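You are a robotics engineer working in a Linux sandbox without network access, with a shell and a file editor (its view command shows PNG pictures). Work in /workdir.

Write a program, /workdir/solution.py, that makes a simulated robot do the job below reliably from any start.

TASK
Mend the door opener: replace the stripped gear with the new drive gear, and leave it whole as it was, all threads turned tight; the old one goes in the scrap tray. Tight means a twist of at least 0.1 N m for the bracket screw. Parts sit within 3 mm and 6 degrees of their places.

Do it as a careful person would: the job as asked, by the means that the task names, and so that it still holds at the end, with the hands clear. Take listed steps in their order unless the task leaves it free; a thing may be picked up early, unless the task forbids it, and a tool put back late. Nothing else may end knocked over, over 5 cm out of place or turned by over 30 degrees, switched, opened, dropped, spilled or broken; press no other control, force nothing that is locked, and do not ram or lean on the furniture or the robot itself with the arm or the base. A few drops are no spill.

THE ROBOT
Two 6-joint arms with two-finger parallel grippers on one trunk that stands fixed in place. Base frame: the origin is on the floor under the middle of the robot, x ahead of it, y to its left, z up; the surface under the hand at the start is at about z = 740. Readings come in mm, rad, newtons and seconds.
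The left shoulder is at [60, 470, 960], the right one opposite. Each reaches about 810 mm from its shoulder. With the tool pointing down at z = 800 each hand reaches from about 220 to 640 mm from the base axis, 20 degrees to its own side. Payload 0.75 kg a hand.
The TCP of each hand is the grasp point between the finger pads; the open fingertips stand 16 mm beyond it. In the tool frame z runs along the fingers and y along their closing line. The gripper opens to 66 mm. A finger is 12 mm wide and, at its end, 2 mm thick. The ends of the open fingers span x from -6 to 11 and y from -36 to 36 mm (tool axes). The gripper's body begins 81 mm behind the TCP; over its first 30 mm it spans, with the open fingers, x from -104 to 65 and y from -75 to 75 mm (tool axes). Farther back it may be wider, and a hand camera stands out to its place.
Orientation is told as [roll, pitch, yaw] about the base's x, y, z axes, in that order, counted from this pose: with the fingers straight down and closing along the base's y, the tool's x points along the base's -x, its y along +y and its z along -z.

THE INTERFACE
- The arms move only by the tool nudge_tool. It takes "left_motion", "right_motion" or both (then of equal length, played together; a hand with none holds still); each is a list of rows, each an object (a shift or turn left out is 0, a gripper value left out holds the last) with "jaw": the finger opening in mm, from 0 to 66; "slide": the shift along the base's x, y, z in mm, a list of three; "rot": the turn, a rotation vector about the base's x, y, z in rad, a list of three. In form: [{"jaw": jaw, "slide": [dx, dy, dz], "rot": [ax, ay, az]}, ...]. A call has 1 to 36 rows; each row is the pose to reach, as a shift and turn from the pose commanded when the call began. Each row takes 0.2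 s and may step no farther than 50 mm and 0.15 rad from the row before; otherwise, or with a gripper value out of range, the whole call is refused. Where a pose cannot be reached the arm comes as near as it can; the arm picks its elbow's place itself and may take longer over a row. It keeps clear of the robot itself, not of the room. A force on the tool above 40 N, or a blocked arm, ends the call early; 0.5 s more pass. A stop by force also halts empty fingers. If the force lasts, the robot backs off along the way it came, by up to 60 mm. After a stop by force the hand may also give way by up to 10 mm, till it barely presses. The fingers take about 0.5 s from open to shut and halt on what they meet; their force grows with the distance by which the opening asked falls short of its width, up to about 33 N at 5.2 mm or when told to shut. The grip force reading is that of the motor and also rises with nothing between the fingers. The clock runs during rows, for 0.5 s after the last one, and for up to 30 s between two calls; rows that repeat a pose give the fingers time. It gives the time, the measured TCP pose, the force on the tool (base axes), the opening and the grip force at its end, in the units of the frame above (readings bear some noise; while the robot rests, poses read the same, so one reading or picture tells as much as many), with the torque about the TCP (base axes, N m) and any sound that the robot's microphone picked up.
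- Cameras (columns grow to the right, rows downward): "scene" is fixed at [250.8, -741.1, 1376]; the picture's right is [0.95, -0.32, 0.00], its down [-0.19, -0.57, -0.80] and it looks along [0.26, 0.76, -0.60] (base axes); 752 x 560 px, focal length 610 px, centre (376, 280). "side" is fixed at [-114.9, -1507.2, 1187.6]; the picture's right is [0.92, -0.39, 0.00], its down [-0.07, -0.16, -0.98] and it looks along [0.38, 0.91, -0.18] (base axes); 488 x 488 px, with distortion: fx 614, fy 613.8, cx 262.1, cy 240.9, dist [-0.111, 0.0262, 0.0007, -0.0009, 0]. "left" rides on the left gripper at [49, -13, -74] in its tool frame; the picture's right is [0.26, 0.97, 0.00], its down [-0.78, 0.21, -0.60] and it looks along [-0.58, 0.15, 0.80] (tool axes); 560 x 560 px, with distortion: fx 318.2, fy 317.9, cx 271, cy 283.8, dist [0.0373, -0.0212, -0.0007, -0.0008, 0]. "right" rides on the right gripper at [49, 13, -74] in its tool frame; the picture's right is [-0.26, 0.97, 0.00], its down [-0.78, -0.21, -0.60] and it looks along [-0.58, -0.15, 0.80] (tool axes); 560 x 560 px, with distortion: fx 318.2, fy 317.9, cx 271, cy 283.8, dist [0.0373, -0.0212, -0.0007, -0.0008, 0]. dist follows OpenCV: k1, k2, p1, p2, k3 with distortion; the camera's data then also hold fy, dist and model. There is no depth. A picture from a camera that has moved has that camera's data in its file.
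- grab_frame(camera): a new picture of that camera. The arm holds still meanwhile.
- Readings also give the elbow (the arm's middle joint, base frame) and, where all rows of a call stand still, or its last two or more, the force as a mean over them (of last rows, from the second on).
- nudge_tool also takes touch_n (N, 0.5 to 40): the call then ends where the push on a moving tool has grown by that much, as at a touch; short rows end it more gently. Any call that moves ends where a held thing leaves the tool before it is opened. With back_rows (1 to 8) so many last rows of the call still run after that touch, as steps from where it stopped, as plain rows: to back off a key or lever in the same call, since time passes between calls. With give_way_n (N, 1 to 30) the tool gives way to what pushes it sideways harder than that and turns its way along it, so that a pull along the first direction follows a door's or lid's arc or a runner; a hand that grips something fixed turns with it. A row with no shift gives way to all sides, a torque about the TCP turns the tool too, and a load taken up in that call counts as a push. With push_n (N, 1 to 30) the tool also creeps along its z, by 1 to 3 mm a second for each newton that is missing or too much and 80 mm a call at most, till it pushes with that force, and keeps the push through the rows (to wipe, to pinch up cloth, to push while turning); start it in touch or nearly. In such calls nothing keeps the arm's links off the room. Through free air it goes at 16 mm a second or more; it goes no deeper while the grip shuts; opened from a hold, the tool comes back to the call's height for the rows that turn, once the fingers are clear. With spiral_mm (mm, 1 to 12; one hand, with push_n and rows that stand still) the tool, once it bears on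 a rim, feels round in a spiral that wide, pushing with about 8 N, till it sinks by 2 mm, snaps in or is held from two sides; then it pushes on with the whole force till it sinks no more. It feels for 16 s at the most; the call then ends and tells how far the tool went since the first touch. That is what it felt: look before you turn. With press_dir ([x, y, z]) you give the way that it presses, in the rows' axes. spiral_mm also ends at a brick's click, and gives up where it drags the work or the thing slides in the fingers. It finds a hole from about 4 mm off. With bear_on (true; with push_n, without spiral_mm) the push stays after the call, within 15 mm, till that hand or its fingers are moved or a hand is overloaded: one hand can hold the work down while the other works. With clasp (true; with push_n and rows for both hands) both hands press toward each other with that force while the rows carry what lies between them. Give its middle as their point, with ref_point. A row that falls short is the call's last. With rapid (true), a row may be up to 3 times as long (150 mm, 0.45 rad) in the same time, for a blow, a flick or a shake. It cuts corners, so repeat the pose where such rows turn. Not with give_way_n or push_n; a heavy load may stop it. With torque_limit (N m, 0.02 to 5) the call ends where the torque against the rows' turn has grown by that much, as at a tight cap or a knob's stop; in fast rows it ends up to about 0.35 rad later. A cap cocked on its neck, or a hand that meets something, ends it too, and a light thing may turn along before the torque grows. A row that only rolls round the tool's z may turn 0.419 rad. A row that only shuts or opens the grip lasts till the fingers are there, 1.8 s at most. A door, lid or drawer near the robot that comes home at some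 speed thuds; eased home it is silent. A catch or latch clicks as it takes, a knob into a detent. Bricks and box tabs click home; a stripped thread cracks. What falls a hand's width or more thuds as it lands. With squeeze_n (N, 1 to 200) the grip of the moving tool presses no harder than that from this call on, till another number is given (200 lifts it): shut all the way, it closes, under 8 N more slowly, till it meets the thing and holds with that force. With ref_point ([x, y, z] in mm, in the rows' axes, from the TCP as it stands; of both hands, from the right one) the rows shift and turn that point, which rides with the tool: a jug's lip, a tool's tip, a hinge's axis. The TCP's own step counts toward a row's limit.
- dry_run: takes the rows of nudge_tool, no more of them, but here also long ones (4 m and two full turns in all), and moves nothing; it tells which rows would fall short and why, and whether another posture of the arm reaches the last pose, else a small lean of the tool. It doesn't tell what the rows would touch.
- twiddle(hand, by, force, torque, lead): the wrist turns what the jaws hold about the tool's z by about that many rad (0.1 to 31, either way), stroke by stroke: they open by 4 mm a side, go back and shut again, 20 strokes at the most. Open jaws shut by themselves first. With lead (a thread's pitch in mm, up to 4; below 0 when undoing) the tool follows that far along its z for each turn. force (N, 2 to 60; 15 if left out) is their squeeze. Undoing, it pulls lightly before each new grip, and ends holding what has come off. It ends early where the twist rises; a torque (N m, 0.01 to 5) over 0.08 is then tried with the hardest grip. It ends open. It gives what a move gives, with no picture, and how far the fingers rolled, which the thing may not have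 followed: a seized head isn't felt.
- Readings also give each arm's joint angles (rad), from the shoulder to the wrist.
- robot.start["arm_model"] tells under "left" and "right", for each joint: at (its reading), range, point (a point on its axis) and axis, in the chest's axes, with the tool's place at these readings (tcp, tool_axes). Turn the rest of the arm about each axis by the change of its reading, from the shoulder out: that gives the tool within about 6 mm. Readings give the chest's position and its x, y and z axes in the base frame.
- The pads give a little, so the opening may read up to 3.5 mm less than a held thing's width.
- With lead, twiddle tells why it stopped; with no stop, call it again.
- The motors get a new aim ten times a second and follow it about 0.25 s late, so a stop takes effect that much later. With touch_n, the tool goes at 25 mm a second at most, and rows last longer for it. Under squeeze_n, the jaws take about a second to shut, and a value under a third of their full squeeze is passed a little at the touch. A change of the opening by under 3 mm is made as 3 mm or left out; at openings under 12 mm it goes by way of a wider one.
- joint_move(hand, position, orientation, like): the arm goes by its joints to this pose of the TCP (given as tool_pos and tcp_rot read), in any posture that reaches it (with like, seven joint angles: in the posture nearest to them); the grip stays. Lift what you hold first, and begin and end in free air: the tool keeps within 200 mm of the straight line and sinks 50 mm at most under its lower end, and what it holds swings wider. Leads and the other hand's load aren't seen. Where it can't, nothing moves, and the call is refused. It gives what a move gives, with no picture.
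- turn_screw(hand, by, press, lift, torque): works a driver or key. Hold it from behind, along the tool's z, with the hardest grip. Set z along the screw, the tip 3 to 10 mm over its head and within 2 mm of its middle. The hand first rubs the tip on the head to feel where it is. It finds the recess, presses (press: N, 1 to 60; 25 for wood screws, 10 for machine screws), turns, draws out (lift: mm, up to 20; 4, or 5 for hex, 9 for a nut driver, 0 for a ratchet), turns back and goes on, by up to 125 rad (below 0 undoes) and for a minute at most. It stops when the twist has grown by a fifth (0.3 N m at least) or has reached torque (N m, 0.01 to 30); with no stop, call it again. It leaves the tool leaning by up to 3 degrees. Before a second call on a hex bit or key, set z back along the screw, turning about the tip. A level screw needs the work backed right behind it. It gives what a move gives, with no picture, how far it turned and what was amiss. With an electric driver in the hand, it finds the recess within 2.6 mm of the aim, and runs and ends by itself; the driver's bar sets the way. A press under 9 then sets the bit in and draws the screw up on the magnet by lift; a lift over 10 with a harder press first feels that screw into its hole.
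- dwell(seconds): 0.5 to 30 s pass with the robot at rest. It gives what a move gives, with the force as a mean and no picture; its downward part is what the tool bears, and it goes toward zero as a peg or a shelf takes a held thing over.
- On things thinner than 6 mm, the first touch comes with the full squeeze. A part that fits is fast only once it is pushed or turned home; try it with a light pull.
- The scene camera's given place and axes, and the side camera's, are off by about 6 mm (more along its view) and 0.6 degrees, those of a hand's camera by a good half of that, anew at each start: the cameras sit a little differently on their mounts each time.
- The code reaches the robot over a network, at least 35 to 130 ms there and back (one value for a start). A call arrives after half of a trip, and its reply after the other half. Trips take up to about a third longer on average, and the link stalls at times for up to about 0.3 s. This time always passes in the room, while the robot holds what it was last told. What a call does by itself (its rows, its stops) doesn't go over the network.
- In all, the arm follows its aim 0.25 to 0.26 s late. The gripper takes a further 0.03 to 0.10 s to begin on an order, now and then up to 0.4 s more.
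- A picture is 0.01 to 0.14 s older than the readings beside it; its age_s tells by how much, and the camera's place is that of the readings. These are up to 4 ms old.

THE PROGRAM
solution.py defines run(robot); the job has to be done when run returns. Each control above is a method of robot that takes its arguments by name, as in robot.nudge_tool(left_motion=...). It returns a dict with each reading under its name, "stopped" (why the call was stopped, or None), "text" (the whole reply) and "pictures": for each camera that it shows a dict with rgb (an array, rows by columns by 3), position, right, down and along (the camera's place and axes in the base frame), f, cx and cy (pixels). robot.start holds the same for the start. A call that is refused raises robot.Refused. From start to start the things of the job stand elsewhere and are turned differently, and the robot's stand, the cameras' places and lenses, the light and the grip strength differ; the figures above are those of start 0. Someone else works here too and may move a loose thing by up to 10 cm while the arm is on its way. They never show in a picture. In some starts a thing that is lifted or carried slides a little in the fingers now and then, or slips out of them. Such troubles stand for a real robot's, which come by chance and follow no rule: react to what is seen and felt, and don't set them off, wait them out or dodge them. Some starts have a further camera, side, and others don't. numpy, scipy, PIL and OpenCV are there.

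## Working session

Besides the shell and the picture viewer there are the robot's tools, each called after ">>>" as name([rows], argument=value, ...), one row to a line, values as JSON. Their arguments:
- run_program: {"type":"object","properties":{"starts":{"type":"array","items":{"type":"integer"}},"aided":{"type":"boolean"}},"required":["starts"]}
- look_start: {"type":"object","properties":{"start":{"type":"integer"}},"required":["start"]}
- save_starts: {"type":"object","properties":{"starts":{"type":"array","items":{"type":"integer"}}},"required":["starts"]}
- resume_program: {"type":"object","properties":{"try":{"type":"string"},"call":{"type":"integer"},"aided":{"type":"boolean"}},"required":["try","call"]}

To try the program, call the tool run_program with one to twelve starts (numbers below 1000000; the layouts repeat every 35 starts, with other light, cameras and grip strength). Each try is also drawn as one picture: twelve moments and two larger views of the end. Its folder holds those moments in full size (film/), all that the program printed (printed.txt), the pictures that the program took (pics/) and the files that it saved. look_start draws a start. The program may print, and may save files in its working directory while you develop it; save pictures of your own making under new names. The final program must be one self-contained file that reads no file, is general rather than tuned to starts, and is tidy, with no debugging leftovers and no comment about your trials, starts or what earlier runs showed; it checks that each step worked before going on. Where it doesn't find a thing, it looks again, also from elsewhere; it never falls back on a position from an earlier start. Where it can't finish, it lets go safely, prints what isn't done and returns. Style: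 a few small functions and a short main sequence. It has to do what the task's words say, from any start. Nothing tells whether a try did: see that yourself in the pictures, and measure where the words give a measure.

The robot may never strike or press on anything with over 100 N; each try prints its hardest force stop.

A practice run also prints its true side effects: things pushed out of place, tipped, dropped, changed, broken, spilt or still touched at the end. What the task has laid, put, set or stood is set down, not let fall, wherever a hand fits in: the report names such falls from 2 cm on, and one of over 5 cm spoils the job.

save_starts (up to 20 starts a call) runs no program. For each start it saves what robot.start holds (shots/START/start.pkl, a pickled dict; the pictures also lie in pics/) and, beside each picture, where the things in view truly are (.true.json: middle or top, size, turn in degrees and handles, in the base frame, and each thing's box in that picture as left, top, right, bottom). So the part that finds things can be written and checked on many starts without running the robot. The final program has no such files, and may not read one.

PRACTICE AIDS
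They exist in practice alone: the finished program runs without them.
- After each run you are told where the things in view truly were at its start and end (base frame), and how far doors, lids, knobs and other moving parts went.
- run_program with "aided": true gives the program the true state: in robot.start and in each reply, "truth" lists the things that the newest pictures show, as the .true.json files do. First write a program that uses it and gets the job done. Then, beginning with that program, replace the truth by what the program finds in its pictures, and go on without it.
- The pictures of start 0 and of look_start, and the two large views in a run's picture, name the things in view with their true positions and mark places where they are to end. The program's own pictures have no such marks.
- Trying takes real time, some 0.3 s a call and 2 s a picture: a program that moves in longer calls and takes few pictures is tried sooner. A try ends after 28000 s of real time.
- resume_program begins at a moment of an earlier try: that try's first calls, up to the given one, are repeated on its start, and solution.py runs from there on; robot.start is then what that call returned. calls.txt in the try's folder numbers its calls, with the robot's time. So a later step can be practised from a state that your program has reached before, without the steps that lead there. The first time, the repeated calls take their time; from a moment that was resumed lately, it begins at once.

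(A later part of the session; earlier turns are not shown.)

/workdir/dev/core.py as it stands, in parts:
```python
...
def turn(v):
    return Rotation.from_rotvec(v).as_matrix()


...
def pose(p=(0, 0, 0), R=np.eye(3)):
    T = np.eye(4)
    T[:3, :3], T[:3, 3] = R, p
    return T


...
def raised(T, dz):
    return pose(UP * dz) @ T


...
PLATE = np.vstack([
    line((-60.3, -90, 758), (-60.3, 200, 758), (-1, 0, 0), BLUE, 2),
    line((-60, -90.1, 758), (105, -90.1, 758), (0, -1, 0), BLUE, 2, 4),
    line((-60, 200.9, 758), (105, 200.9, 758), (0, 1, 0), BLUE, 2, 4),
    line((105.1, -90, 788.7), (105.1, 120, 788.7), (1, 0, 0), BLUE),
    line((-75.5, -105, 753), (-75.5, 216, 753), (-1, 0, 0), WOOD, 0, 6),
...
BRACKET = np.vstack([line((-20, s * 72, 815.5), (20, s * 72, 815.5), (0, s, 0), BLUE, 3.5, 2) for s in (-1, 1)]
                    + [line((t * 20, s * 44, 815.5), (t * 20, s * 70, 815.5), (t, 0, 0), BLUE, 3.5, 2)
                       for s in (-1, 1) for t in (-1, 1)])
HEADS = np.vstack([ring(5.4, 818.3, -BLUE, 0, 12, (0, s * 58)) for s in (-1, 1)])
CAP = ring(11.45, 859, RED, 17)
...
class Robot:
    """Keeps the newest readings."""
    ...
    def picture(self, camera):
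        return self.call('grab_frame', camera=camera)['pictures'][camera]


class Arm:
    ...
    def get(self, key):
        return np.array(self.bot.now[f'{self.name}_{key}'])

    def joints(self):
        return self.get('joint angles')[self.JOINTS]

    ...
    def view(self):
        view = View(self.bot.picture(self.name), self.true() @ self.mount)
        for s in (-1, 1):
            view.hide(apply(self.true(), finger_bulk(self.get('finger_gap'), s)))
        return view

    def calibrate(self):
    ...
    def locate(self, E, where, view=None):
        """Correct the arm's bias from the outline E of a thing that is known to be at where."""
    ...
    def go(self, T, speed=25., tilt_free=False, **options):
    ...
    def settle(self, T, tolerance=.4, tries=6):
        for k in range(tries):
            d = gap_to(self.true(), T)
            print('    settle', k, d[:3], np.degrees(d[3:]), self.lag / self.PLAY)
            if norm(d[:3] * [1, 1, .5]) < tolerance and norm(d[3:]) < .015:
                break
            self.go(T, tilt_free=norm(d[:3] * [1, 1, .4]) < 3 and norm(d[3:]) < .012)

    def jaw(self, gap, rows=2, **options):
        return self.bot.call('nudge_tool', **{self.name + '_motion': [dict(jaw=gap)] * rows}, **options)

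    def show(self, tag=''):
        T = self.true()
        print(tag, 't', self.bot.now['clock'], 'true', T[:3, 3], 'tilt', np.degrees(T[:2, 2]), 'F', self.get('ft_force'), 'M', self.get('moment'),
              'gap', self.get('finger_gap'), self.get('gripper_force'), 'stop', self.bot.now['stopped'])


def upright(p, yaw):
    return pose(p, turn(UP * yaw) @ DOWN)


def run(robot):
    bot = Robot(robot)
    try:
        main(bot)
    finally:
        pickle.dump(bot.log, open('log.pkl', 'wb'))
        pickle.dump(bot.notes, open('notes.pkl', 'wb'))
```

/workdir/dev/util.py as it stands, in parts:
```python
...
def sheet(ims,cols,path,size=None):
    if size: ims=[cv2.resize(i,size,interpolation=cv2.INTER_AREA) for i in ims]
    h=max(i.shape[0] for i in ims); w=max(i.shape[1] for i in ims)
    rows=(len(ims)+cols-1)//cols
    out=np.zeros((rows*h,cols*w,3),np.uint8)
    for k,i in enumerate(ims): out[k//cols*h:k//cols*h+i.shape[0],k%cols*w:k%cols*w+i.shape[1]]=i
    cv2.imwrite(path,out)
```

```bash
cd /workdir; head -20 runs/006_start5/calls.txt | cut -c1-220; ls runs/006_start5; python3 -c "
import pickle
l=pickle.load(open('runs/006_start5/log.pkl','rb'))
for i,(n,k,r) in enumerate(l[:10]): print(i,n,r.get('clock'))
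print(l[2][2]['text'])
"; cat dev/vis.py | grep -n "def " ; sed -n '/def draw/,/^def /p' dev/vis.py
```

```text
1 3.4 s nudge_tool
2 5.9 s nudge_tool
3 6.0 s grab_frame
4 6.1 s grab_frame
5 8.4 s nudge_tool
6 8.5 s grab_frame
7 9.6 s nudge_tool
8 10.6 s nudge_tool
9 11.6 s nudge_tool
10 12.7 s nudge_tool
11 13.7 s nudge_tool
12 14.7 s nudge_tool
13 14.8 s grab_frame
14 16.4 s nudge_tool
15 18.1 s nudge_tool
16 21.3 s nudge_tool
17 21.4 s grab_frame
18 22.6 s nudge_tool
19 23.7 s nudge_tool
20 24.7 s nudge_tool
calls.txt
film
film.png
log.pkl
notes.pkl
pics
printed.txt
solution.py
0 start 0.0
1 nudge_tool 3.4
2 nudge_tool 5.9
3 grab_frame None
4 grab_frame None
5 nudge_tool 8.4
6 grab_frame None
7 nudge_tool 9.6
8 nudge_tool 10.6
9 nudge_tool 11.6
clock: 5.9
left_tool_pos: [279.9, 330.3, 1036.0]
left_tcp_rot: [-0.01, -0.005, 0.0]
left_ft_force: [3.5, -2.6, 1.4]
left_moment: [-0.02, -0.19, 0.02]
left_finger_gap: 66.0
left_gripper_force: 0.0
left_joint angles: [0.56, -0.326, 0.0, 1.99, 0.007, 1.47, 0.559]
left_elbow: [26.0, 491.0, 1263.2]
right_tool_pos: [380.0, -40.9, 974.8]
right_tcp_rot: [-0.007, 0.005, 0.002]
right_ft_force: [-3.2, -5.2, -1.9]
right_moment: [-0.05, -0.02, -0.01]
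right_finger_gap: 66.0
right_gripper_force: 0.0
right_joint angles: [0.93, 0.696, 0.0, 0.799, 0.0, 1.656, 0.927]
right_elbow: [201.9, -279.2, 1152.1]
right joints allow a turn about the tool's z of: [2.094, -3.84]
chest position: [0.1, -0.2, 960.1]
chest axes: [[1.0, 0.0, 0.0], [0.0, 1.0, 0.0], [0.0, 0.0, 1.0]]
4:def pose(p=(0,0,0),R=np.eye(3)):
6:def ex(v): return Rot.from_rotvec(v).as_matrix()
7:def apply(T,P): return P@T[:3,:3].T+T[:3,3]
11:    def __init__(s,pic):
17:    def project(s,P):
22:    def ray(s,u):
26:    def on_plane(s,u,z):
28:    def sample(s,u):
33:def line(a,b,out,cue,drop=0.,step=5.):
37:def ring(x,y,z,r,cue,drop=0.,n=24):
40:def rect(x0,x1,y0,y1,z,cue,drop=0.,step=5.):
43:def lay(view,E,T):
51:def inside(view,u,m=3):
57:def match(view,E,u,n,reach,least=8):
70:def fit(view,E,T0,pivot,sigma,reaches=(12,8,5,3,2,2),T=None,least=8):
88:def sweep(view,E,T,span,step=3):
99:def draw(view,ETs,f=2,colours=((0,255,0),(255,0,255),(0,255,255),(255,255,0))):
105:def loadpics(run,cams=('left','right')):
def draw(view,ETs,f=2,colours=((0,255,0),(255,0,255),(0,255,255),(255,255,0))):
    im=cv2.resize(view.rgb[...,::-1].astype(np.uint8),None,fx=f,fy=f,interpolation=cv2.INTER_CUBIC)
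    for (E,T),col in zip(ETs,colours*5):
        P,u,n=lay(view,E,T)
        for p in u[inside(view,u)]: cv2.circle(im,tuple(np.round(((p+.5)*f-.5)*16).astype(int)),14,col,-1,cv2.LINE_AA,4)
    return im
def loadpics(run,cams=('left','right')):
```

```bash
cd /workdir/dev; python3 - <<'E'
s=open('core.py').read()
i=s.index('def run(robot):')
open('core.py','w').write(s[:i])
E
cat > harness.py <<'E'


def run(robot):
    import base64, copy, traceback
    bot = Robot(robot)
    bot.states = {}
    if STATE:
        st = pickle.loads(base64.b64decode(STATE))
        arms = []
        for d in st['arms']:
            a = Arm.__new__(Arm); a.__dict__.update(d); a.bot = bot; arms.append(a)
        bot.first, bot.mem = st['call'], st['mem']
        if 'left_tool_pos' not in bot.now:
            bot.now = st['now']
    else:
        arms, bot.first, bot.mem = [Arm(bot, n, robot.start) for n in ('left', 'right')], 0, {}
    plain = bot.call

    def keep():
        k = bot.first + len(bot.log) - 1
        bot.states[k] = dict(call=k, mem=copy.deepcopy(bot.mem), now={k: v for k, v in bot.now.items() if k != 'pictures'},
                             arms=[copy.deepcopy({k: v for k, v in a.__dict__.items() if k != 'bot'}) for a in arms])

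    def call(name, **kw):
        keep()
        return plain(name, **kw)
    bot.call = call
    bot.mark = lambda s='': print('## call', bot.first + len(bot.log) - 1, s)
    try:
        main(bot, *arms)
    except Exception:
        print(traceback.format_exc()[-900:])
    finally:
        keep()
        bot.mark('end')
        pickle.dump(bot.log, open('log.pkl', 'wb'))
        pickle.dump(bot.notes, open('notes.pkl', 'wb'))
        pickle.dump(bot.states, open('states.pkl', 'wb'))
E
cat > mk.py <<'E'
import sys,pickle,base64,glob
e=sys.argv[1]; state=None
if len(sys.argv)>2:
    d=glob.glob(f'/workdir/runs/{int(sys.argv[2]):03d}_*')[0]
    S=pickle.load(open(d+'/states.pkl','rb')); k=int(sys.argv[3]) if len(sys.argv)>3 else max(S)
    state=base64.b64encode(pickle.dumps(S[k])).decode(); print(d,k)
src=''.join(open(f'/workdir/dev/{n}.py').read()+'\n\n' for n in ['core']+e.split('+')+['harness'])
open('/workdir/solution.py','w').write(src+f'\nSTATE = {state!r}\n')
E
cat > x.py <<'E'
def say(r):
    t = [l for l in r['text'].split('\n') if not l.startswith(('left_', 'right_', 'chest', 'clock', 'left joints', 'right joints'))]
    print('   >', ' | '.join(t)[:600])


def rel(arm, d, n=1, rot=(0, 0, 0), hold=1, **kw):
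    rows = [dict(slide=(np.array(d, float) * (k + 1) / n).tolist(), rot=(np.array(rot, float) * (k + 1) / n).tolist()) for k in range(n)]
    r = arm.bot.call('nudge_tool', **{arm.name + '_motion': rows + rows[-1:] * hold}, **kw)
    return r


def things(bot, *names):
    r = bot.call('grab_frame', camera='scene')
    for t in r.get('truth', []) if isinstance(r.get('truth'), list) else r.get('truth', {}).get('things', []):
        if any(n in t['name'] for n in names):
            print('   *', {k: v for k, v in t.items() if k not in ('box', 'size')})
E
cat > e5.py <<'E'
def main(bot, L, R):
    c = np.array([400., -40, 0]); W = pose(c)
    E = np.vstack([PLATE, BRACKET, HEADS, CAP])
    L.go(upright([280, 330, 1030], 0))
    R.go(upright(c + [-20, 0, 980], 0))
    R.calibrate()
    R.locate(E, W)
    T = upright(c + [0, 0, 890], 0.9)
    R.go(T); R.jaw(40); R.locate(E, W); R.settle(T, .8, 4); R.locate(E, W); R.show()
    T = upright(c + [0, 0, 863], 0.9)
    R.go(T, speed=6); R.show(); R.settle(T, 1, 2); R.show(); R.view()
    bot.mark('at cap')
    R.jaw(0, 4, squeeze_n=15); R.show(); R.view()
    for k in range(4):
        r = rel(R, [0, 0, 4], 2, hold=3); R.show(); say(r)
    things(bot, 'cap', 'sprocket'); R.view()
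E
python3 mk.py x+e5
```

```text
(no output)
```

>>> run_program(starts=[5], aided=true)

```text
start 5: the program ran to its end; ended at 26 s after 22 calls; force stops 0; side effects: opn cap is still touched; picture: runs/007_start5/film.png
truly, at the start (base frame, mm): new drive gear middle [399.0, 272.0, 755.0], turned -113.0 degrees; bearing bracket middle [400.0, -40.0, 818.0], turned -90.0 degrees; chain sprocket middle [400.0, -40.0, 833.0], turned -90.0 degrees; bracket screw middle [400.0, 18.0, 811.0], turned -90.0 degrees; bracket screw middle [400.0, -98.0, 811.0], turned -90.0 degrees; shaft cap middle [400.0, -40.0, 851.0], turned -90.0 degrees; stripped gear middle [400.0, -40.0, 789.0], turned -90.0 degrees; scrap tray inside top [538.0, -281.0, 744.0], turned -7.0 degrees; cross screwdriver middle [424.0, -335.0, 848.0], turned -105.0 degrees; screw block middle [418.0, -272.0, 775.0], turned -87.0 degrees; scrap tray middle [538.0, -281.0, 754.0], turned -97.0 degrees
truly, at the end (base frame, mm): new drive gear middle [399.0, 272.0, 755.0], turned -113.0 degrees; bearing bracket middle [400.0, -40.0, 818.0], turned -90.0 degrees; chain sprocket middle [400.0, -40.0, 833.0], turned -90.0 degrees; bracket screw middle [400.0, 18.0, 811.0], turned -90.0 degrees; bracket screw middle [400.0, -98.0, 811.0], turned -90.0 degrees; shaft cap middle [400.0, -40.0, 856.0], turned -90.0 degrees; stripped gear middle [400.0, -40.0, 789.0], turned -90.0 degrees; scrap tray inside top [538.0, -281.0, 744.0], turned -7.0 degrees; screw block middle [418.0, -272.0, 775.0], turned -87.0 degrees; cross screwdriver middle [424.0, -335.0, 848.0], turned -105.0 degrees; scrap tray middle [538.0, -281.0, 754.0], turned -97.0 degrees; leaflet middle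 [774.0, -42.0, 873.0], turned -91.0 degrees
calibrate right [-3.11  2.21  7.25 -0.   -0.    0.  ] 0.9776110576987961
  locate right d [ 4.19 -7.68  0.17] [-1.87  2.13 -1.81] good 0.90 sd [0.56 0.54 0.33]
  locate right d [-0.55  1.11  0.  ] [ 0.01  0.15 -0.  ] good 0.87 sd [0.23 0.19 0.23]
    settle 0 [1.51 0.11 2.82] [-0.13 -1.74 -0.01] [-1.  1.  1.  1. -1. -1.]
    settle 1 [ 1.09 -0.74  1.29] [-0.02 -0.27  0.06] [ 1. -1.  1. -1. -1.  1.]
    settle 2 [ 0.02  0.71 -0.11] [0.39 0.07 0.02] [-1.   -0.88 -1.   -1.    1.   -1.  ]
  locate right d [0.13 0.27 0.07] [ 0.06 -0.04  0.07] good 0.86 sd [0.2  0.17 0.23]
 t 12.8 true [400.1  -40.44 890.18] tilt [ 0.11 -0.33] F [ 0.3  1.2 -2.9] M [ 0.18 -0.06  0.03] gap 40.0 0.1 stop None
 t 15.1 true [400.25 -39.98 868.64] tilt [0.51 0.38] F [0.9 1.8 2.5] M [-0.19  0.1  -0.03] gap 40.0 0.0 stop None
    settle 0 [-0.25 -0.02 -5.64] [-0.38  0.51 -0.11] [-1.    1.    1.    1.   -1.   -0.86]
    settle 1 [0.76 0.54 0.86] [-0.77  0.37 -0.11] [-0.77  1.    1.    1.   -1.    0.31]
 t 17.2 true [399.62 -39.97 863.44] tilt [0.05 0.15] F [-6.6 -7.7 -0.1] M [ 0.09 -0.16  0.01] gap 40.0 0.0 stop None
## call 14 at cap
 t 19.5 true [399.95 -40.16 863.49] tilt [-0.06 -0.2 ] F [0.9 0.  6.5] M [-0.24  0.14  0.03] gap 22.4 15.9 stop None
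 t 21.2 true [399.84 -40.26 863.49] tilt [-0.06 -0.2 ] F [-5.3 -7.  -0.5] M [ 0.17 -0.1   0.03] gap 22.4 15.1 stop None
   > 
 t 22.8 true [399.75 -40.24 863.64] tilt [-0.33 -0.36] F [-5.7 -6.6 -7.9] M [ 0.26 -0.18  0.03] gap 22.4 15.6 stop None
   > 
 t 24.4 true [400.14 -40.12 866.47] tilt [-0.4  -0.44] F [ 3.4  3.4 -1.1] M [-0.05 -0.05  0.01] gap 22.4 15.1 stop None
   > heard: pop
 t 26.1 true [399.41 -40.51 869.12] tilt [-0.61 -0.71] F [ 0.  -1.8 -2.7] M [ 0.2  -0.09  0.01] gap 22.4 15.8 stop None
   > 
   * {'name': 'chain sprocket', 'centre': [400.0, -40.0, 833.0], 'yaw': -90.0, 'tilt': 0, 'foot_top_z': [825.0, 842.0]}
   * {'name': 'shaft cap', 'centre': [400.0, -40.0, 856.0], 'yaw': -90.0, 'tilt': 0, 'foot_top_z': [848.0, 865.0]}
## call 22 end
```

```bash
cd /workdir/dev; cat > e6.py <<'E'
def main(bot, L, R):
    c = np.array([400., -40, 0]); W = pose(c)
    E = np.vstack([PLATE, BRACKET, HEADS])
    R.go(upright(c + [0, 0, 905], .9), speed=8); R.view()
    P = np.array([320., -150, 0])
    R.go(upright(P + [0, 0, 905], .9))
    R.go(upright(P + [0, 0, 775], .9)); R.show(); R.view()
    r = R.go(upright(P + [0, 0, 745], .9), speed=3, touch_n=6); R.show(); say(r)
    R.jaw(40); R.show()
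    R.go(upright(P + [0, 0, 900], .9)); R.view()
    things(bot, 'cap')
    R.jaw(66)
    for yaw in (0, 1.57):
        R.go(upright(c + [0, 0, 890], yaw)); R.locate(E, W)
    bot.mark('over')
    R.go(upright(c + [-45, 0, 885], 0) @ pose(R=turn([0, -.0, 0]))); R.locate(E, W)
    bot.picture('side')
E
python3 mk.py x+e6 7
```

```text
/workdir/runs/007_start5 22
```

>>> resume_program(try="007_start5", call=22, aided=true)

```text
start 5: the program ran to its end; ended at 52 s after 18 calls; force stops 0; side effects: none; picture: runs/008_start5/film.png
truly, at the start (base frame, mm): new drive gear middle [399.0, 272.0, 755.0], turned -113.0 degrees; bearing bracket middle [400.0, -40.0, 818.0], turned -90.0 degrees; chain sprocket middle [400.0, -40.0, 833.0], turned -90.0 degrees; bracket screw middle [400.0, 18.0, 811.0], turned -90.0 degrees; bracket screw middle [400.0, -98.0, 811.0], turned -90.0 degrees; shaft cap middle [400.0, -40.0, 851.0], turned -90.0 degrees; stripped gear middle [400.0, -40.0, 789.0], turned -90.0 degrees; scrap tray inside top [538.0, -281.0, 744.0], turned -7.0 degrees; cross screwdriver middle [424.0, -335.0, 848.0], turned -105.0 degrees; screw block middle [418.0, -272.0, 775.0], turned -87.0 degrees; scrap tray middle [538.0, -281.0, 754.0], turned -97.0 degrees
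truly, at the end (base frame, mm): new drive gear middle [399.0, 272.0, 755.0], turned -113.0 degrees; bearing bracket middle [400.0, -40.0, 818.0], turned -90.0 degrees; chain sprocket middle [400.0, -40.0, 833.0], turned -90.0 degrees; bracket screw middle [400.0, 18.0, 811.0], turned -90.0 degrees; bracket screw middle [400.0, -98.0, 811.0], turned -90.0 degrees; shaft cap middle [315.0, -169.0, 751.0], turned -17.0 degrees; stripped gear middle [400.0, -40.0, 789.0], turned -90.0 degrees; scrap tray inside top [538.0, -281.0, 744.0], turned -7.0 degrees; screw block middle [418.0, -272.0, 775.0], turned -87.0 degrees; cross screwdriver middle [424.0, -335.0, 848.0], turned -105.0 degrees; scrap tray middle [538.0, -281.0, 754.0], turned -97.0 degrees; leaflet middle [774.0, -42.0, 873.0], turned -91.0 degrees
 t 33.5 true [ 320.02 -153.75  777.25] tilt [-0.04 -0.06] F [0.1 0.  2.9] M [-0.17  0.17 -0.05] gap 22.4 15.3 stop None
 t 34.9 true [ 320.22 -153.8   775.65] tilt [-0.04 -0.06] F [-0.1  1.   3.4] M [ 0.12 -0.02 -0.03] gap 22.4 15.9 stop stopped in row 3 (right hand): the force on the tool changed by as much as was asked; the commanded pose now lies on the row's line, as far along as the tool got
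   > stopped in row 3 (right hand): the force on the tool changed by as much as was asked; the commanded pose now lies on the row's line, as far along as the tool got
 t 36.1 true [ 319.22 -154.56  776.11] tilt [-0.29 -0.38] F [-1.1 -2.7 -0.3] M [ 0.14 -0.13  0.04] gap 40.4 0.0 stop None
   * {'name': 'shaft cap', 'centre': [315.0, -169.0, 751.0], 'yaw': -17.0, 'tilt': 90, 'foot_top_z': [736.0, 766.0]}
  locate right d [ 0.24 -0.49 -0.4 ] [-0.05 -0.09 -0.01] good 0.90 sd [0.2  0.19 0.18]
  locate right d [-0.84  0.09 -0.06] [-0.02  0.14 -0.04] good 0.80 sd [0.18 0.2  0.19]
## call 37 over
  locate right d [ 0.49 -0.03  0.5 ] [ 0.01 -0.13  0.06] good 0.89 sd [0.2  0.35 0.33]
## call 40 end
```

```bash
cd /workdir; ls runs/008_start5/pics; cat runs/008_start5/calls.txt | tail -20; python3 - <<'E'
import cv2,glob,sys
sys.path.insert(0,'dev'); from util import sheet
fs=sorted(glob.glob('runs/008_start5/pics/*right.png'))
print(fs)
sheet([cv2.imread(f) for f in fs[-6:]],3,'dev/a.png')
E
```

```text
027_right.json
027_right.png
030_right.json
030_right.png
033_right.json
033_right.png
038_right.json
038_right.png
039_scene.json
039_scene.png
042_right.json
042_right.png
045_right.json
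045_right.png
047_right.json
047_right.png
048_side.json
048_side.png
21 26.2 s grab_frame
22 26.3 s grab_frame
23 28.5 s nudge_tool
24 28.6 s grab_frame
25 31.1 s nudge_tool
26 33.5 s nudge_tool
27 33.6 s grab_frame
28 34.9 s nudge_tool
29 36.1 s nudge_tool
30 38.3 s nudge_tool
31 38.4 s grab_frame
32 38.5 s grab_frame
33 39.8 s nudge_tool
34 42.8 s nudge_tool
35 42.9 s grab_frame
36 47.2 s nudge_tool
37 47.3 s grab_frame
38 51.5 s nudge_tool
39 51.6 s grab_frame
40 51.8 s grab_frame
['runs/008_start5/pics/027_right.png', 'runs/008_start5/pics/030_right.png', 'runs/008_start5/pics/033_right.png', 'runs/008_start5/pics/038_right.png', 'runs/008_start5/pics/042_right.png', 'runs/008_start5/pics/045_right.png', 'runs/008_start5/pics/047_right.png']
```

View /workdir/dev/a.png

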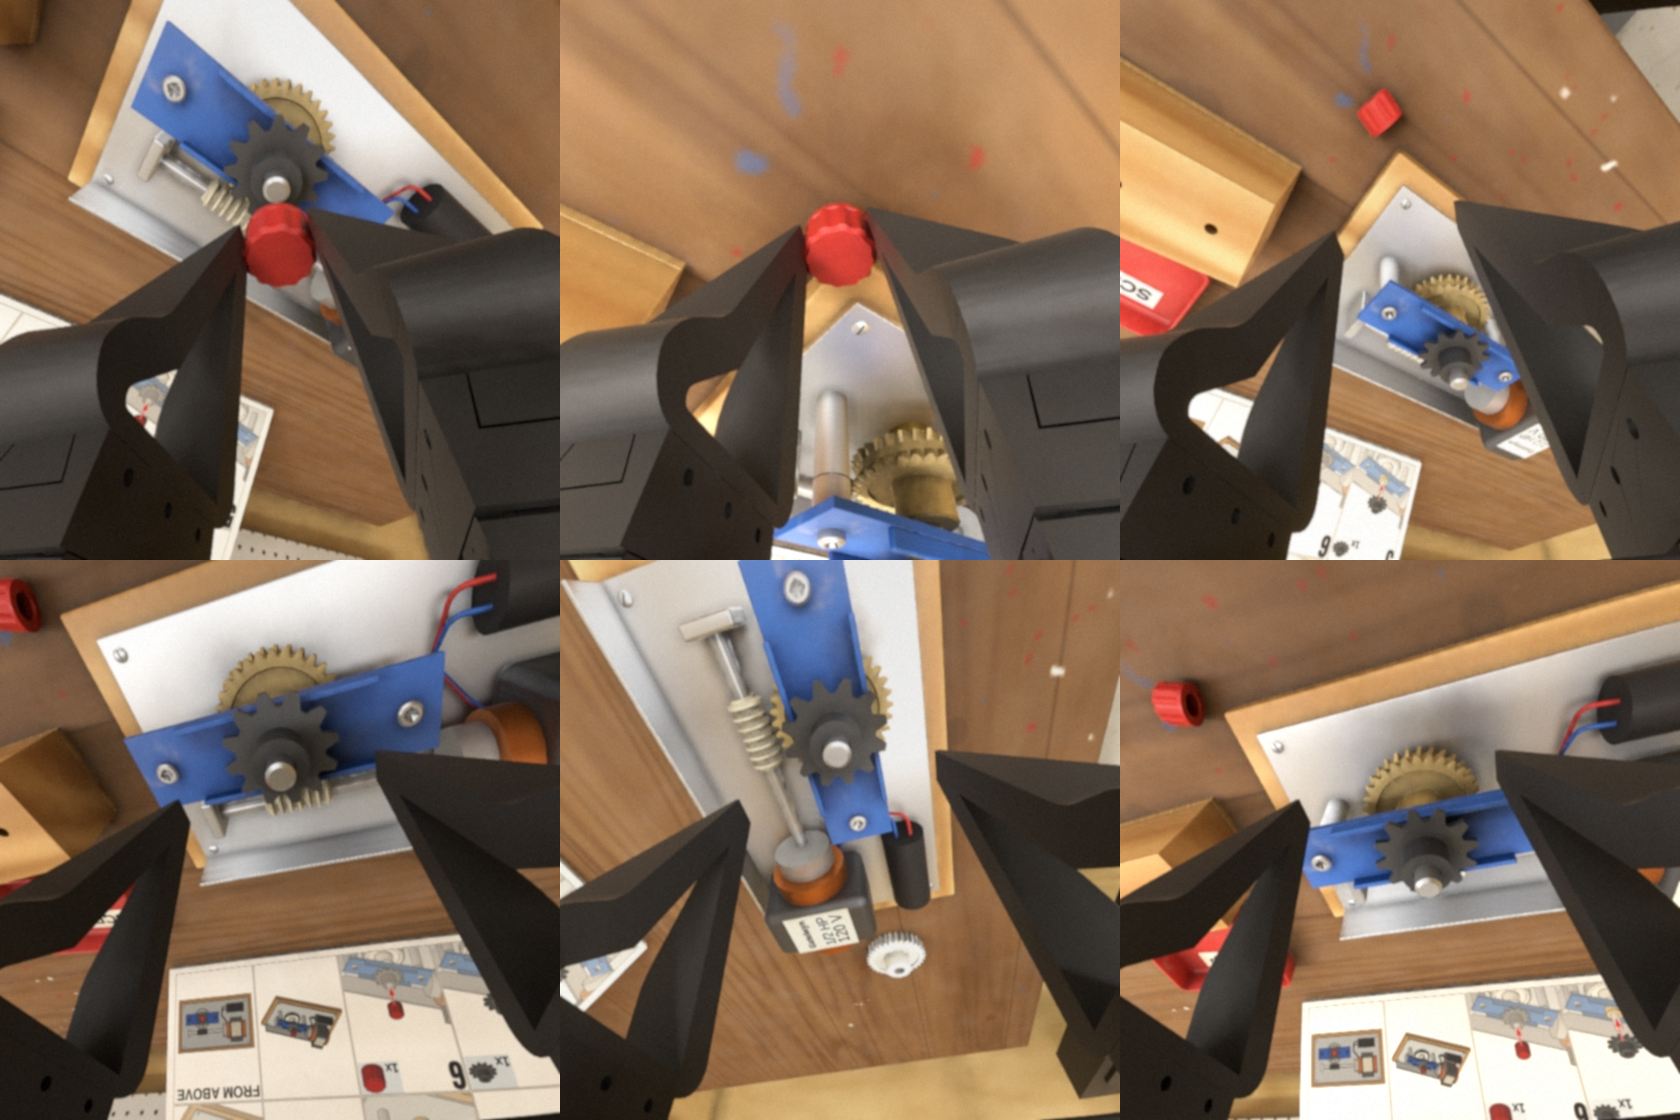

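```bash
cd /workdir/dev; cat > e7.py <<'E'
def main(bot, L, R):
    c = np.array([400., -40, 0]); W = pose(c)
    E = np.vstack([PLATE, BRACKET, HEADS])
    T = upright(c + [0, 0, 885], 0.9)
    R.go(T); R.jaw(40); R.locate(E, W); R.settle(T, .8, 3)
    T = upright(c + [0, 0, 850], 0.9)
    R.go(T, speed=6); R.settle(T, 1, 2); R.show(); R.view()
    R.jaw(0, 4, squeeze_n=15); R.show(); R.view()
    r = R.go(upright(c + [0, 0, 895], .9), speed=5); R.show(); say(r); R.view()
    things(bot, 'sprocket')
    P = np.array([330., -210, 0])
    R.go(upright(P + [0, 0, 895], .9))
    R.go(upright(P + [0, 0, 780], .9)); R.show(); R.view()
    r = rel(R, [0, 0, 0], 4, push_n=3); R.show(); say(r)
    r = rel(R, [0, 0, 0], 4, push_n=3); R.show(); say(r)
    R.jaw(40); R.show()
    R.go(upright(P + [0, 0, 900], .9)); R.view()
    things(bot, 'sprocket')
    T = upright(c + [0, -58, 860], 0.9)
    R.go(raised(T, 30)); R.jaw(24); R.locate(E, W);  R.go(T); R.locate(E, W); R.settle(T, .6, 3)
    T = upright(c + [0, -58, 833], 0.9)
    R.go(T, speed=6); R.settle(T, 1, 2); R.show(); R.view()
    bot.mark('at screw')
E
python3 mk.py x+e7 8
```

```text
/workdir/runs/008_start5 40
```

>>> resume_program(try="008_start5", call=40, aided=true)

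```text
start 5: the program ran to its end; ended at 92 s after 32 calls; force stops 0; side effects: opn bridge is still touched; picture: runs/009_start5/film.png
truly, at the start (base frame, mm): new drive gear middle [399.0, 272.0, 755.0], turned -113.0 degrees; bearing bracket middle [400.0, -40.0, 818.0], turned -90.0 degrees; chain sprocket middle [400.0, -40.0, 833.0], turned -90.0 degrees; bracket screw middle [400.0, 18.0, 811.0], turned -90.0 degrees; bracket screw middle [400.0, -98.0, 811.0], turned -90.0 degrees; shaft cap middle [400.0, -40.0, 851.0], turned -90.0 degrees; stripped gear middle [400.0, -40.0, 789.0], turned -90.0 degrees; scrap tray inside top [538.0, -281.0, 744.0], turned -7.0 degrees; cross screwdriver middle [424.0, -335.0, 848.0], turned -105.0 degrees; screw block middle [418.0, -272.0, 775.0], turned -87.0 degrees; scrap tray middle [538.0, -281.0, 754.0], turned -97.0 degrees
truly, at the end (base frame, mm): new drive gear middle [399.0, 272.0, 755.0], turned -113.0 degrees; bearing bracket middle [400.0, -40.0, 818.0], turned -90.0 degrees; chain sprocket middle [328.0, -212.0, 748.0], turned -90.0 degrees; bracket screw middle [400.0, -98.0, 811.0], turned -90.0 degrees; shaft cap middle [315.0, -169.0, 751.0], turned -17.0 degrees; stripped gear middle [400.0, -40.0, 789.0], turned -90.0 degrees; scrap tray inside top [538.0, -281.0, 744.0], turned -7.0 degrees; screw block middle [418.0, -272.0, 775.0], turned -87.0 degrees; cross screwdriver middle [424.0, -335.0, 848.0], turned -105.0 degrees; scrap tray middle [538.0, -281.0, 754.0], turned -97.0 degrees; leaflet middle [774.0, -42.0, 873.0], turned -91.0 degrees
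  locate right d [-0.1   0.08 -0.2 ] [ 0.    0.04 -0.02] good 0.85 sd [0.22 0.19 0.26]
    settle 0 [-1.98  0.57 -2.09] [-0.22 -1.59  0.25] [-1.  1. -1.  1.  1. -1.]
    settle 1 [ 0.47 -0.33  2.86] [ 0.05 -0.39 -0.14] [ 1. -1.  1. -1. -1.  1.]
    settle 2 [-0.19 -0.72 -1.44] [ 0.03 -0.23 -0.15] [ 1.   -0.83 -1.   -1.    1.    1.  ]
    settle 0 [1.78 0.75 1.75] [ 0.18  0.26 -0.27] [-0.82  1.    1.   -1.   -1.   -1.  ]
    settle 1 [ 0.78 -0.86 -1.71] [-0.1   0.55 -0.16] [-1.    1.   -1.    1.    0.23 -1.  ]
 t 64.3 true [399.68 -39.52 850.4 ] tilt [0.24 0.48] F [1.  2.4 1.7] M [-0.24  0.08 -0.02] gap 41.7 0.1 stop None
 t 66.7 true [399.6  -40.48 848.75] tilt [-0.22  0.54] F [-0.6 -1.5  2.3] M [-0.04  0.07 -0.01] gap 22.4 15.1 stop None
 t 70.0 true [401.28 -39.75 891.76] tilt [-0.43 -0.1 ] F [ 1.5  1.  -4.8] M [ 0.19 -0.08  0.01] gap 22.4 15.6 stop None
   > 
   * {'name': 'chain sprocket', 'centre': [402.0, -39.0, 876.0], 'yaw': -91.0, 'tilt': 1, 'foot_top_z': [867.0, 885.0]}
 t 75.5 true [ 326.46 -213.52  781.21] tilt [-0.39 -0.09] F [ 0.4 -0.3  2.3] M [-0.11  0.16 -0.04] gap 22.4 15.1 stop None
 t 77.3 true [ 326.51 -213.33  774.9 ] tilt [-0.38 -0.09] F [-1.  -0.2  3.3] M [-0.16  0.17 -0.02] gap 22.4 15.3 stop None
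   > 
 t 78.9 true [ 326.6  -213.47  768.5 ] tilt [-0.38 -0.1 ] F [-0.8 -1.3  1.2] M [-0.14  0.12 -0.03] gap 22.4 15.4 stop None
   > 
 t 80.1 true [ 327.82 -212.3   767.99] tilt [-0.01  0.2 ] F [1.6 1.  2.4] M [-0.12  0.14 -0.02] gap 40.4 0.0 stop None
   * {'name': 'chain sprocket', 'centre': [328.0, -212.0, 748.0], 'yaw': -90.0, 'tilt': 0, 'foot_top_z': [740.0, 757.0]}
  locate right d [0.25 0.08 0.13] [ 0.04 -0.08  0.02] good 0.85 sd [0.25 0.2  0.29]
  locate right d [-0.33 -0.2  -0.  ] [-0.01 -0.    0.04] good 0.89 sd [0.17 0.15 0.23]
    settle 0 [ 0.81 -0.42 -2.15] [ 0.01  0.24 -0.17] [ 0.09  1.    1.    1.   -1.    1.  ]
    settle 1 [ 0.23  0.27 -0.07] [ 0.1   0.16 -0.17] [-1.    0.7   1.    1.   -1.   -0.89]
    settle 0 [0.19 0.74 0.46] [-0.1   0.27 -0.01] [-1.  1.  1.  1. -1. -1.]
 t 92.0 true [399.81 -98.74 832.54] tilt [0.27 0.1 ] F [ 0.5 -0.3  8.6] M [-0.23  0.25  0.06] gap 23.7 0.1 stop None
## call 72 at screw
## call 72 end
```

```bash
cd /workdir/dev; cat > e8.py <<'E'
def main(bot, L, R):
    R.view()
    r = bot.call('twiddle', hand='right', by=-6., force=40, lead=-1.); R.show(); say(r)
    print(R.joints())
    things(bot, 'screw'); R.view()
    r = bot.call('twiddle', hand='right', by=-6., force=60, lead=-1., torque=1.); R.show(); say(r)
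    things(bot, 'screw'); R.view()
E
python3 mk.py x+e8 9
```

```text
/workdir/runs/009_start5 72
```

>>> resume_program(try="009_start5", call=72, aided=true)

```text
start 5: the program ran to its end; ended at 149 s after 7 calls; force stops 0; side effects: opn screw1 is still touched; picture: runs/010_start5/film.png
truly, at the start (base frame, mm): new drive gear middle [399.0, 272.0, 755.0], turned -113.0 degrees; bearing bracket middle [400.0, -40.0, 818.0], turned -90.0 degrees; chain sprocket middle [400.0, -40.0, 833.0], turned -90.0 degrees; bracket screw middle [400.0, 18.0, 811.0], turned -90.0 degrees; bracket screw middle [400.0, -98.0, 811.0], turned -90.0 degrees; shaft cap middle [400.0, -40.0, 851.0], turned -90.0 degrees; stripped gear middle [400.0, -40.0, 789.0], turned -90.0 degrees; scrap tray inside top [538.0, -281.0, 744.0], turned -7.0 degrees; cross screwdriver middle [424.0, -335.0, 848.0], turned -105.0 degrees; screw block middle [418.0, -272.0, 775.0], turned -87.0 degrees; scrap tray middle [538.0, -281.0, 754.0], turned -97.0 degrees
truly, at the end (base frame, mm): new drive gear middle [399.0, 272.0, 755.0], turned -113.0 degrees; bearing bracket middle [400.0, -40.0, 818.0], turned -90.0 degrees; chain sprocket middle [328.0, -212.0, 748.0], turned -90.0 degrees; bracket screw middle [400.0, 18.0, 811.0], turned -90.0 degrees; bracket screw middle [400.0, -98.0, 811.0], turned 65.0 degrees; shaft cap middle [315.0, -169.0, 751.0], turned -17.0 degrees; stripped gear middle [400.0, -40.0, 789.0], turned -90.0 degrees; scrap tray inside top [538.0, -281.0, 744.0], turned -7.0 degrees; screw block middle [418.0, -272.0, 775.0], turned -87.0 degrees; cross screwdriver middle [424.0, -335.0, 848.0], turned -105.0 degrees; scrap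 tray middle [538.0, -281.0, 754.0], turned -97.0 degrees; leaflet middle [774.0, -42.0, 873.0], turned -91.0 degrees
 t 127.5 true [399.61 -97.71 833.86] tilt [ 0.98 -1.09] F [ 2.3  2.2 -0.4] M [ 0.04  0.14 -0.05] gap 9.1 26.0 stop the arm has no room for the strokes
   > fingers rolled: -2.67 | strokes: 5 | stopped: the arm has no room for the strokes
[ 0.86  0.64  1.38 -0.04  1.07 -3.06]
   * {'name': 'bracket screw', 'centre': [400.0, 18.0, 811.0], 'yaw': -90.0, 'tilt': 0, 'foot_top_z': [802.0, 820.0]}
   * {'name': 'bracket screw', 'centre': [400.0, -98.0, 811.0], 'yaw': 63.0, 'tilt': 0, 'foot_top_z': [802.0, 820.0]}
   * {'name': 'screw block', 'centre': [418.0, -272.0, 775.0], 'yaw': -87.0, 'tilt': 0, 'foot_top_z': [740.0, 810.0]}
   * {'name': 'cross screwdriver', 'centre': [424.0, -335.0, 848.0], 'yaw': -105.0, 'tilt': 86, 'foot_top_z': [745.0, 951.0], 'handles': [[425.0, -331.0, 905.0]]}
 t 148.6 true [399.37 -95.82 836.73] tilt [ 1.3  -1.06] F [0.2 1.3 2.3] M [ 0.01  0.09 -0.02] gap 0.0 20.3 stop the grip shut on nothing
   > fingers rolled: -0.017 | strokes: 1 | stopped: the grip shut on nothing
   * {'name': 'bracket screw', 'centre': [400.0, 18.0, 811.0], 'yaw': -90.0, 'tilt': 0, 'foot_top_z': [802.0, 820.0]}
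   * {'name': 'bracket screw', 'centre': [400.0, -98.0, 811.0], 'yaw': 65.0, 'tilt': 0, 'foot_top_z': [802.0, 820.0]}
   * {'name': 'screw block', 'centre': [418.0, -272.0, 775.0], 'yaw': -87.0, 'tilt': 0, 'foot_top_z': [740.0, 810.0]}
   * {'name': 'cross screwdriver', 'centre': [424.0, -335.0, 848.0], 'yaw': -105.0, 'tilt': 86, 'foot_top_z': [745.0, 951.0], 'handles': [[425.0, -331.0, 905.0]]}
## call 79 end
```

View /workdir/runs/010_start5/film.png

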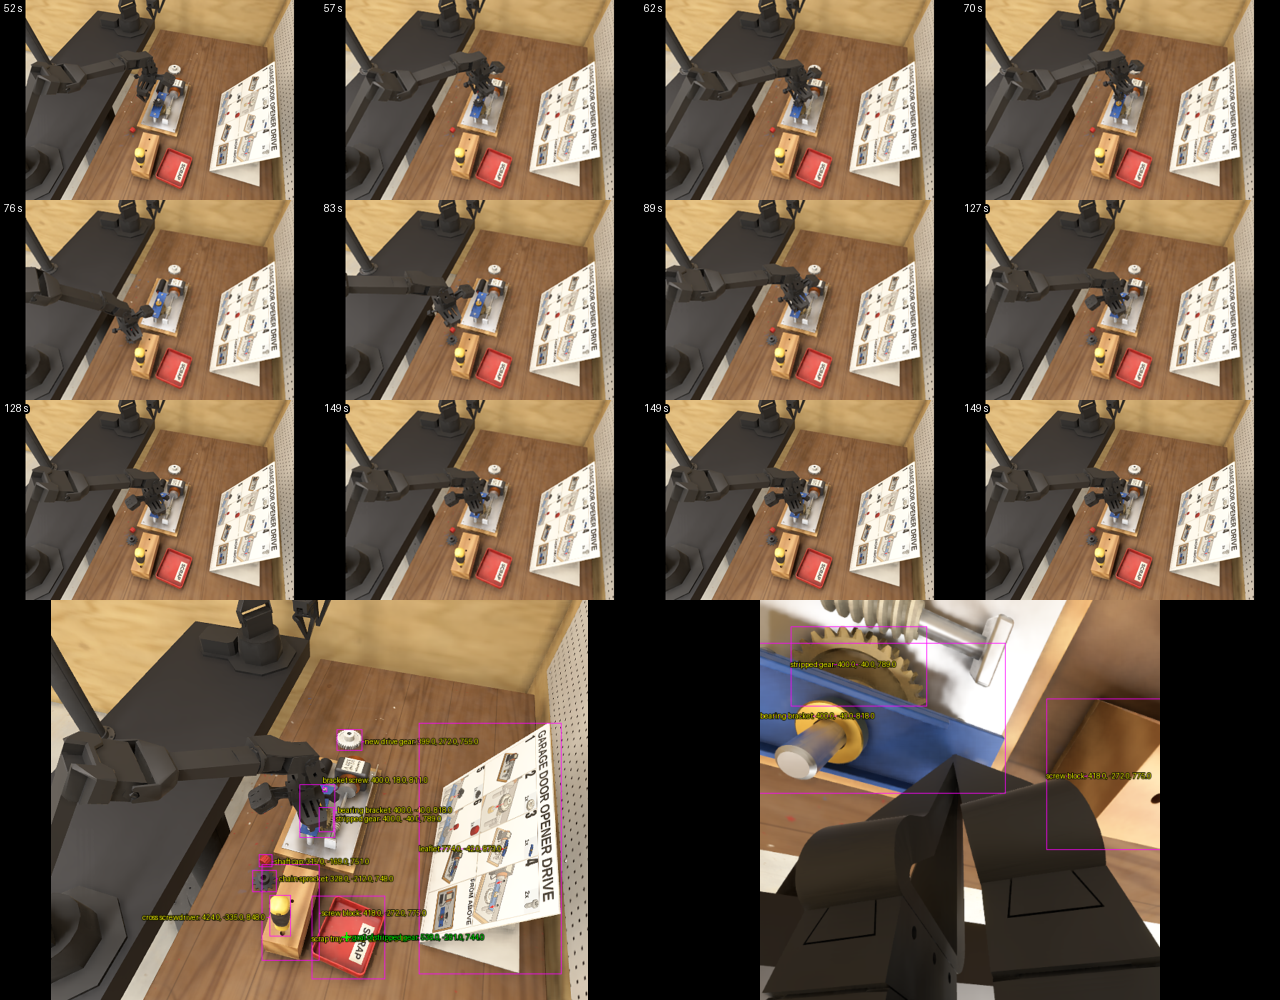

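```bash
cd /workdir; python3 - <<'E'
import cv2,glob,sys,pickle
sys.path.insert(0,'dev'); from util import sheet
fs=sorted(glob.glob('runs/010_start5/pics/*right.png'))
sheet([cv2.imread(f)[100:400,130:430] for f in fs[-3:]],3,'dev/a.png',(600,600))
l=pickle.load(open('runs/010_start5/log.pkl','rb'))
print(l[0][2].get('right_joint angles'), l[0][2].keys())
print(l[2][2]['text'][:1500])
E
```

```text
[0.848, 0.641, 0.0, 1.389, -0.014, 1.059, -0.084] dict_keys(['stopped', 'text', 'clock', 'left_tool_pos', 'left_tcp_rot', 'left_ft_force', 'left_moment', 'left_finger_gap', 'left_gripper_force', 'left_joint angles', 'left_elbow', 'right_tool_pos', 'right_tcp_rot', 'right_ft_force', 'right_moment', 'right_finger_gap', 'right_gripper_force', 'right_joint angles', 'right_elbow', 'chest position', 'chest axes', 'taken', 'truth', 'pictures', 'arm_model'])
clock: 127.5
left_tool_pos: [278.6, 331.2, 1036.5]
left_tcp_rot: [-0.012, -0.003, 0.0]
left_ft_force: [-1.2, -0.6, 0.7]
left_moment: [-0.01, 0.01, 0.0]
left_finger_gap: 66.0
left_gripper_force: 0.2
left_joint angles: [0.559, -0.333, 0.0, 1.993, 0.009, 1.473, 0.557]
left_elbow: [24.1, 491.9, 1263.1]
right_tool_pos: [396.7, -90.8, 834.2]
right_tcp_rot: [0.031, 0.047, -2.349]
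right_ft_force: [2.3, 2.2, -0.4]
right_moment: [0.04, 0.14, -0.05]
right_finger_gap: 9.1
right_gripper_force: 26.0
right_joint angles: [0.859, 0.644, 0.0, 1.377, -0.038, 1.075, -3.058]
right_elbow: [209.1, -298.0, 1164.1]
chest position: [0.1, -0.2, 960.1]
chest axes: [[1.0, 0.0, 0.0], [0.0, 1.0, 0.0], [0.0, 0.0, 1.0]]
fingers rolled: -2.67
strokes: 5
stopped: the arm has no room for the strokes
```

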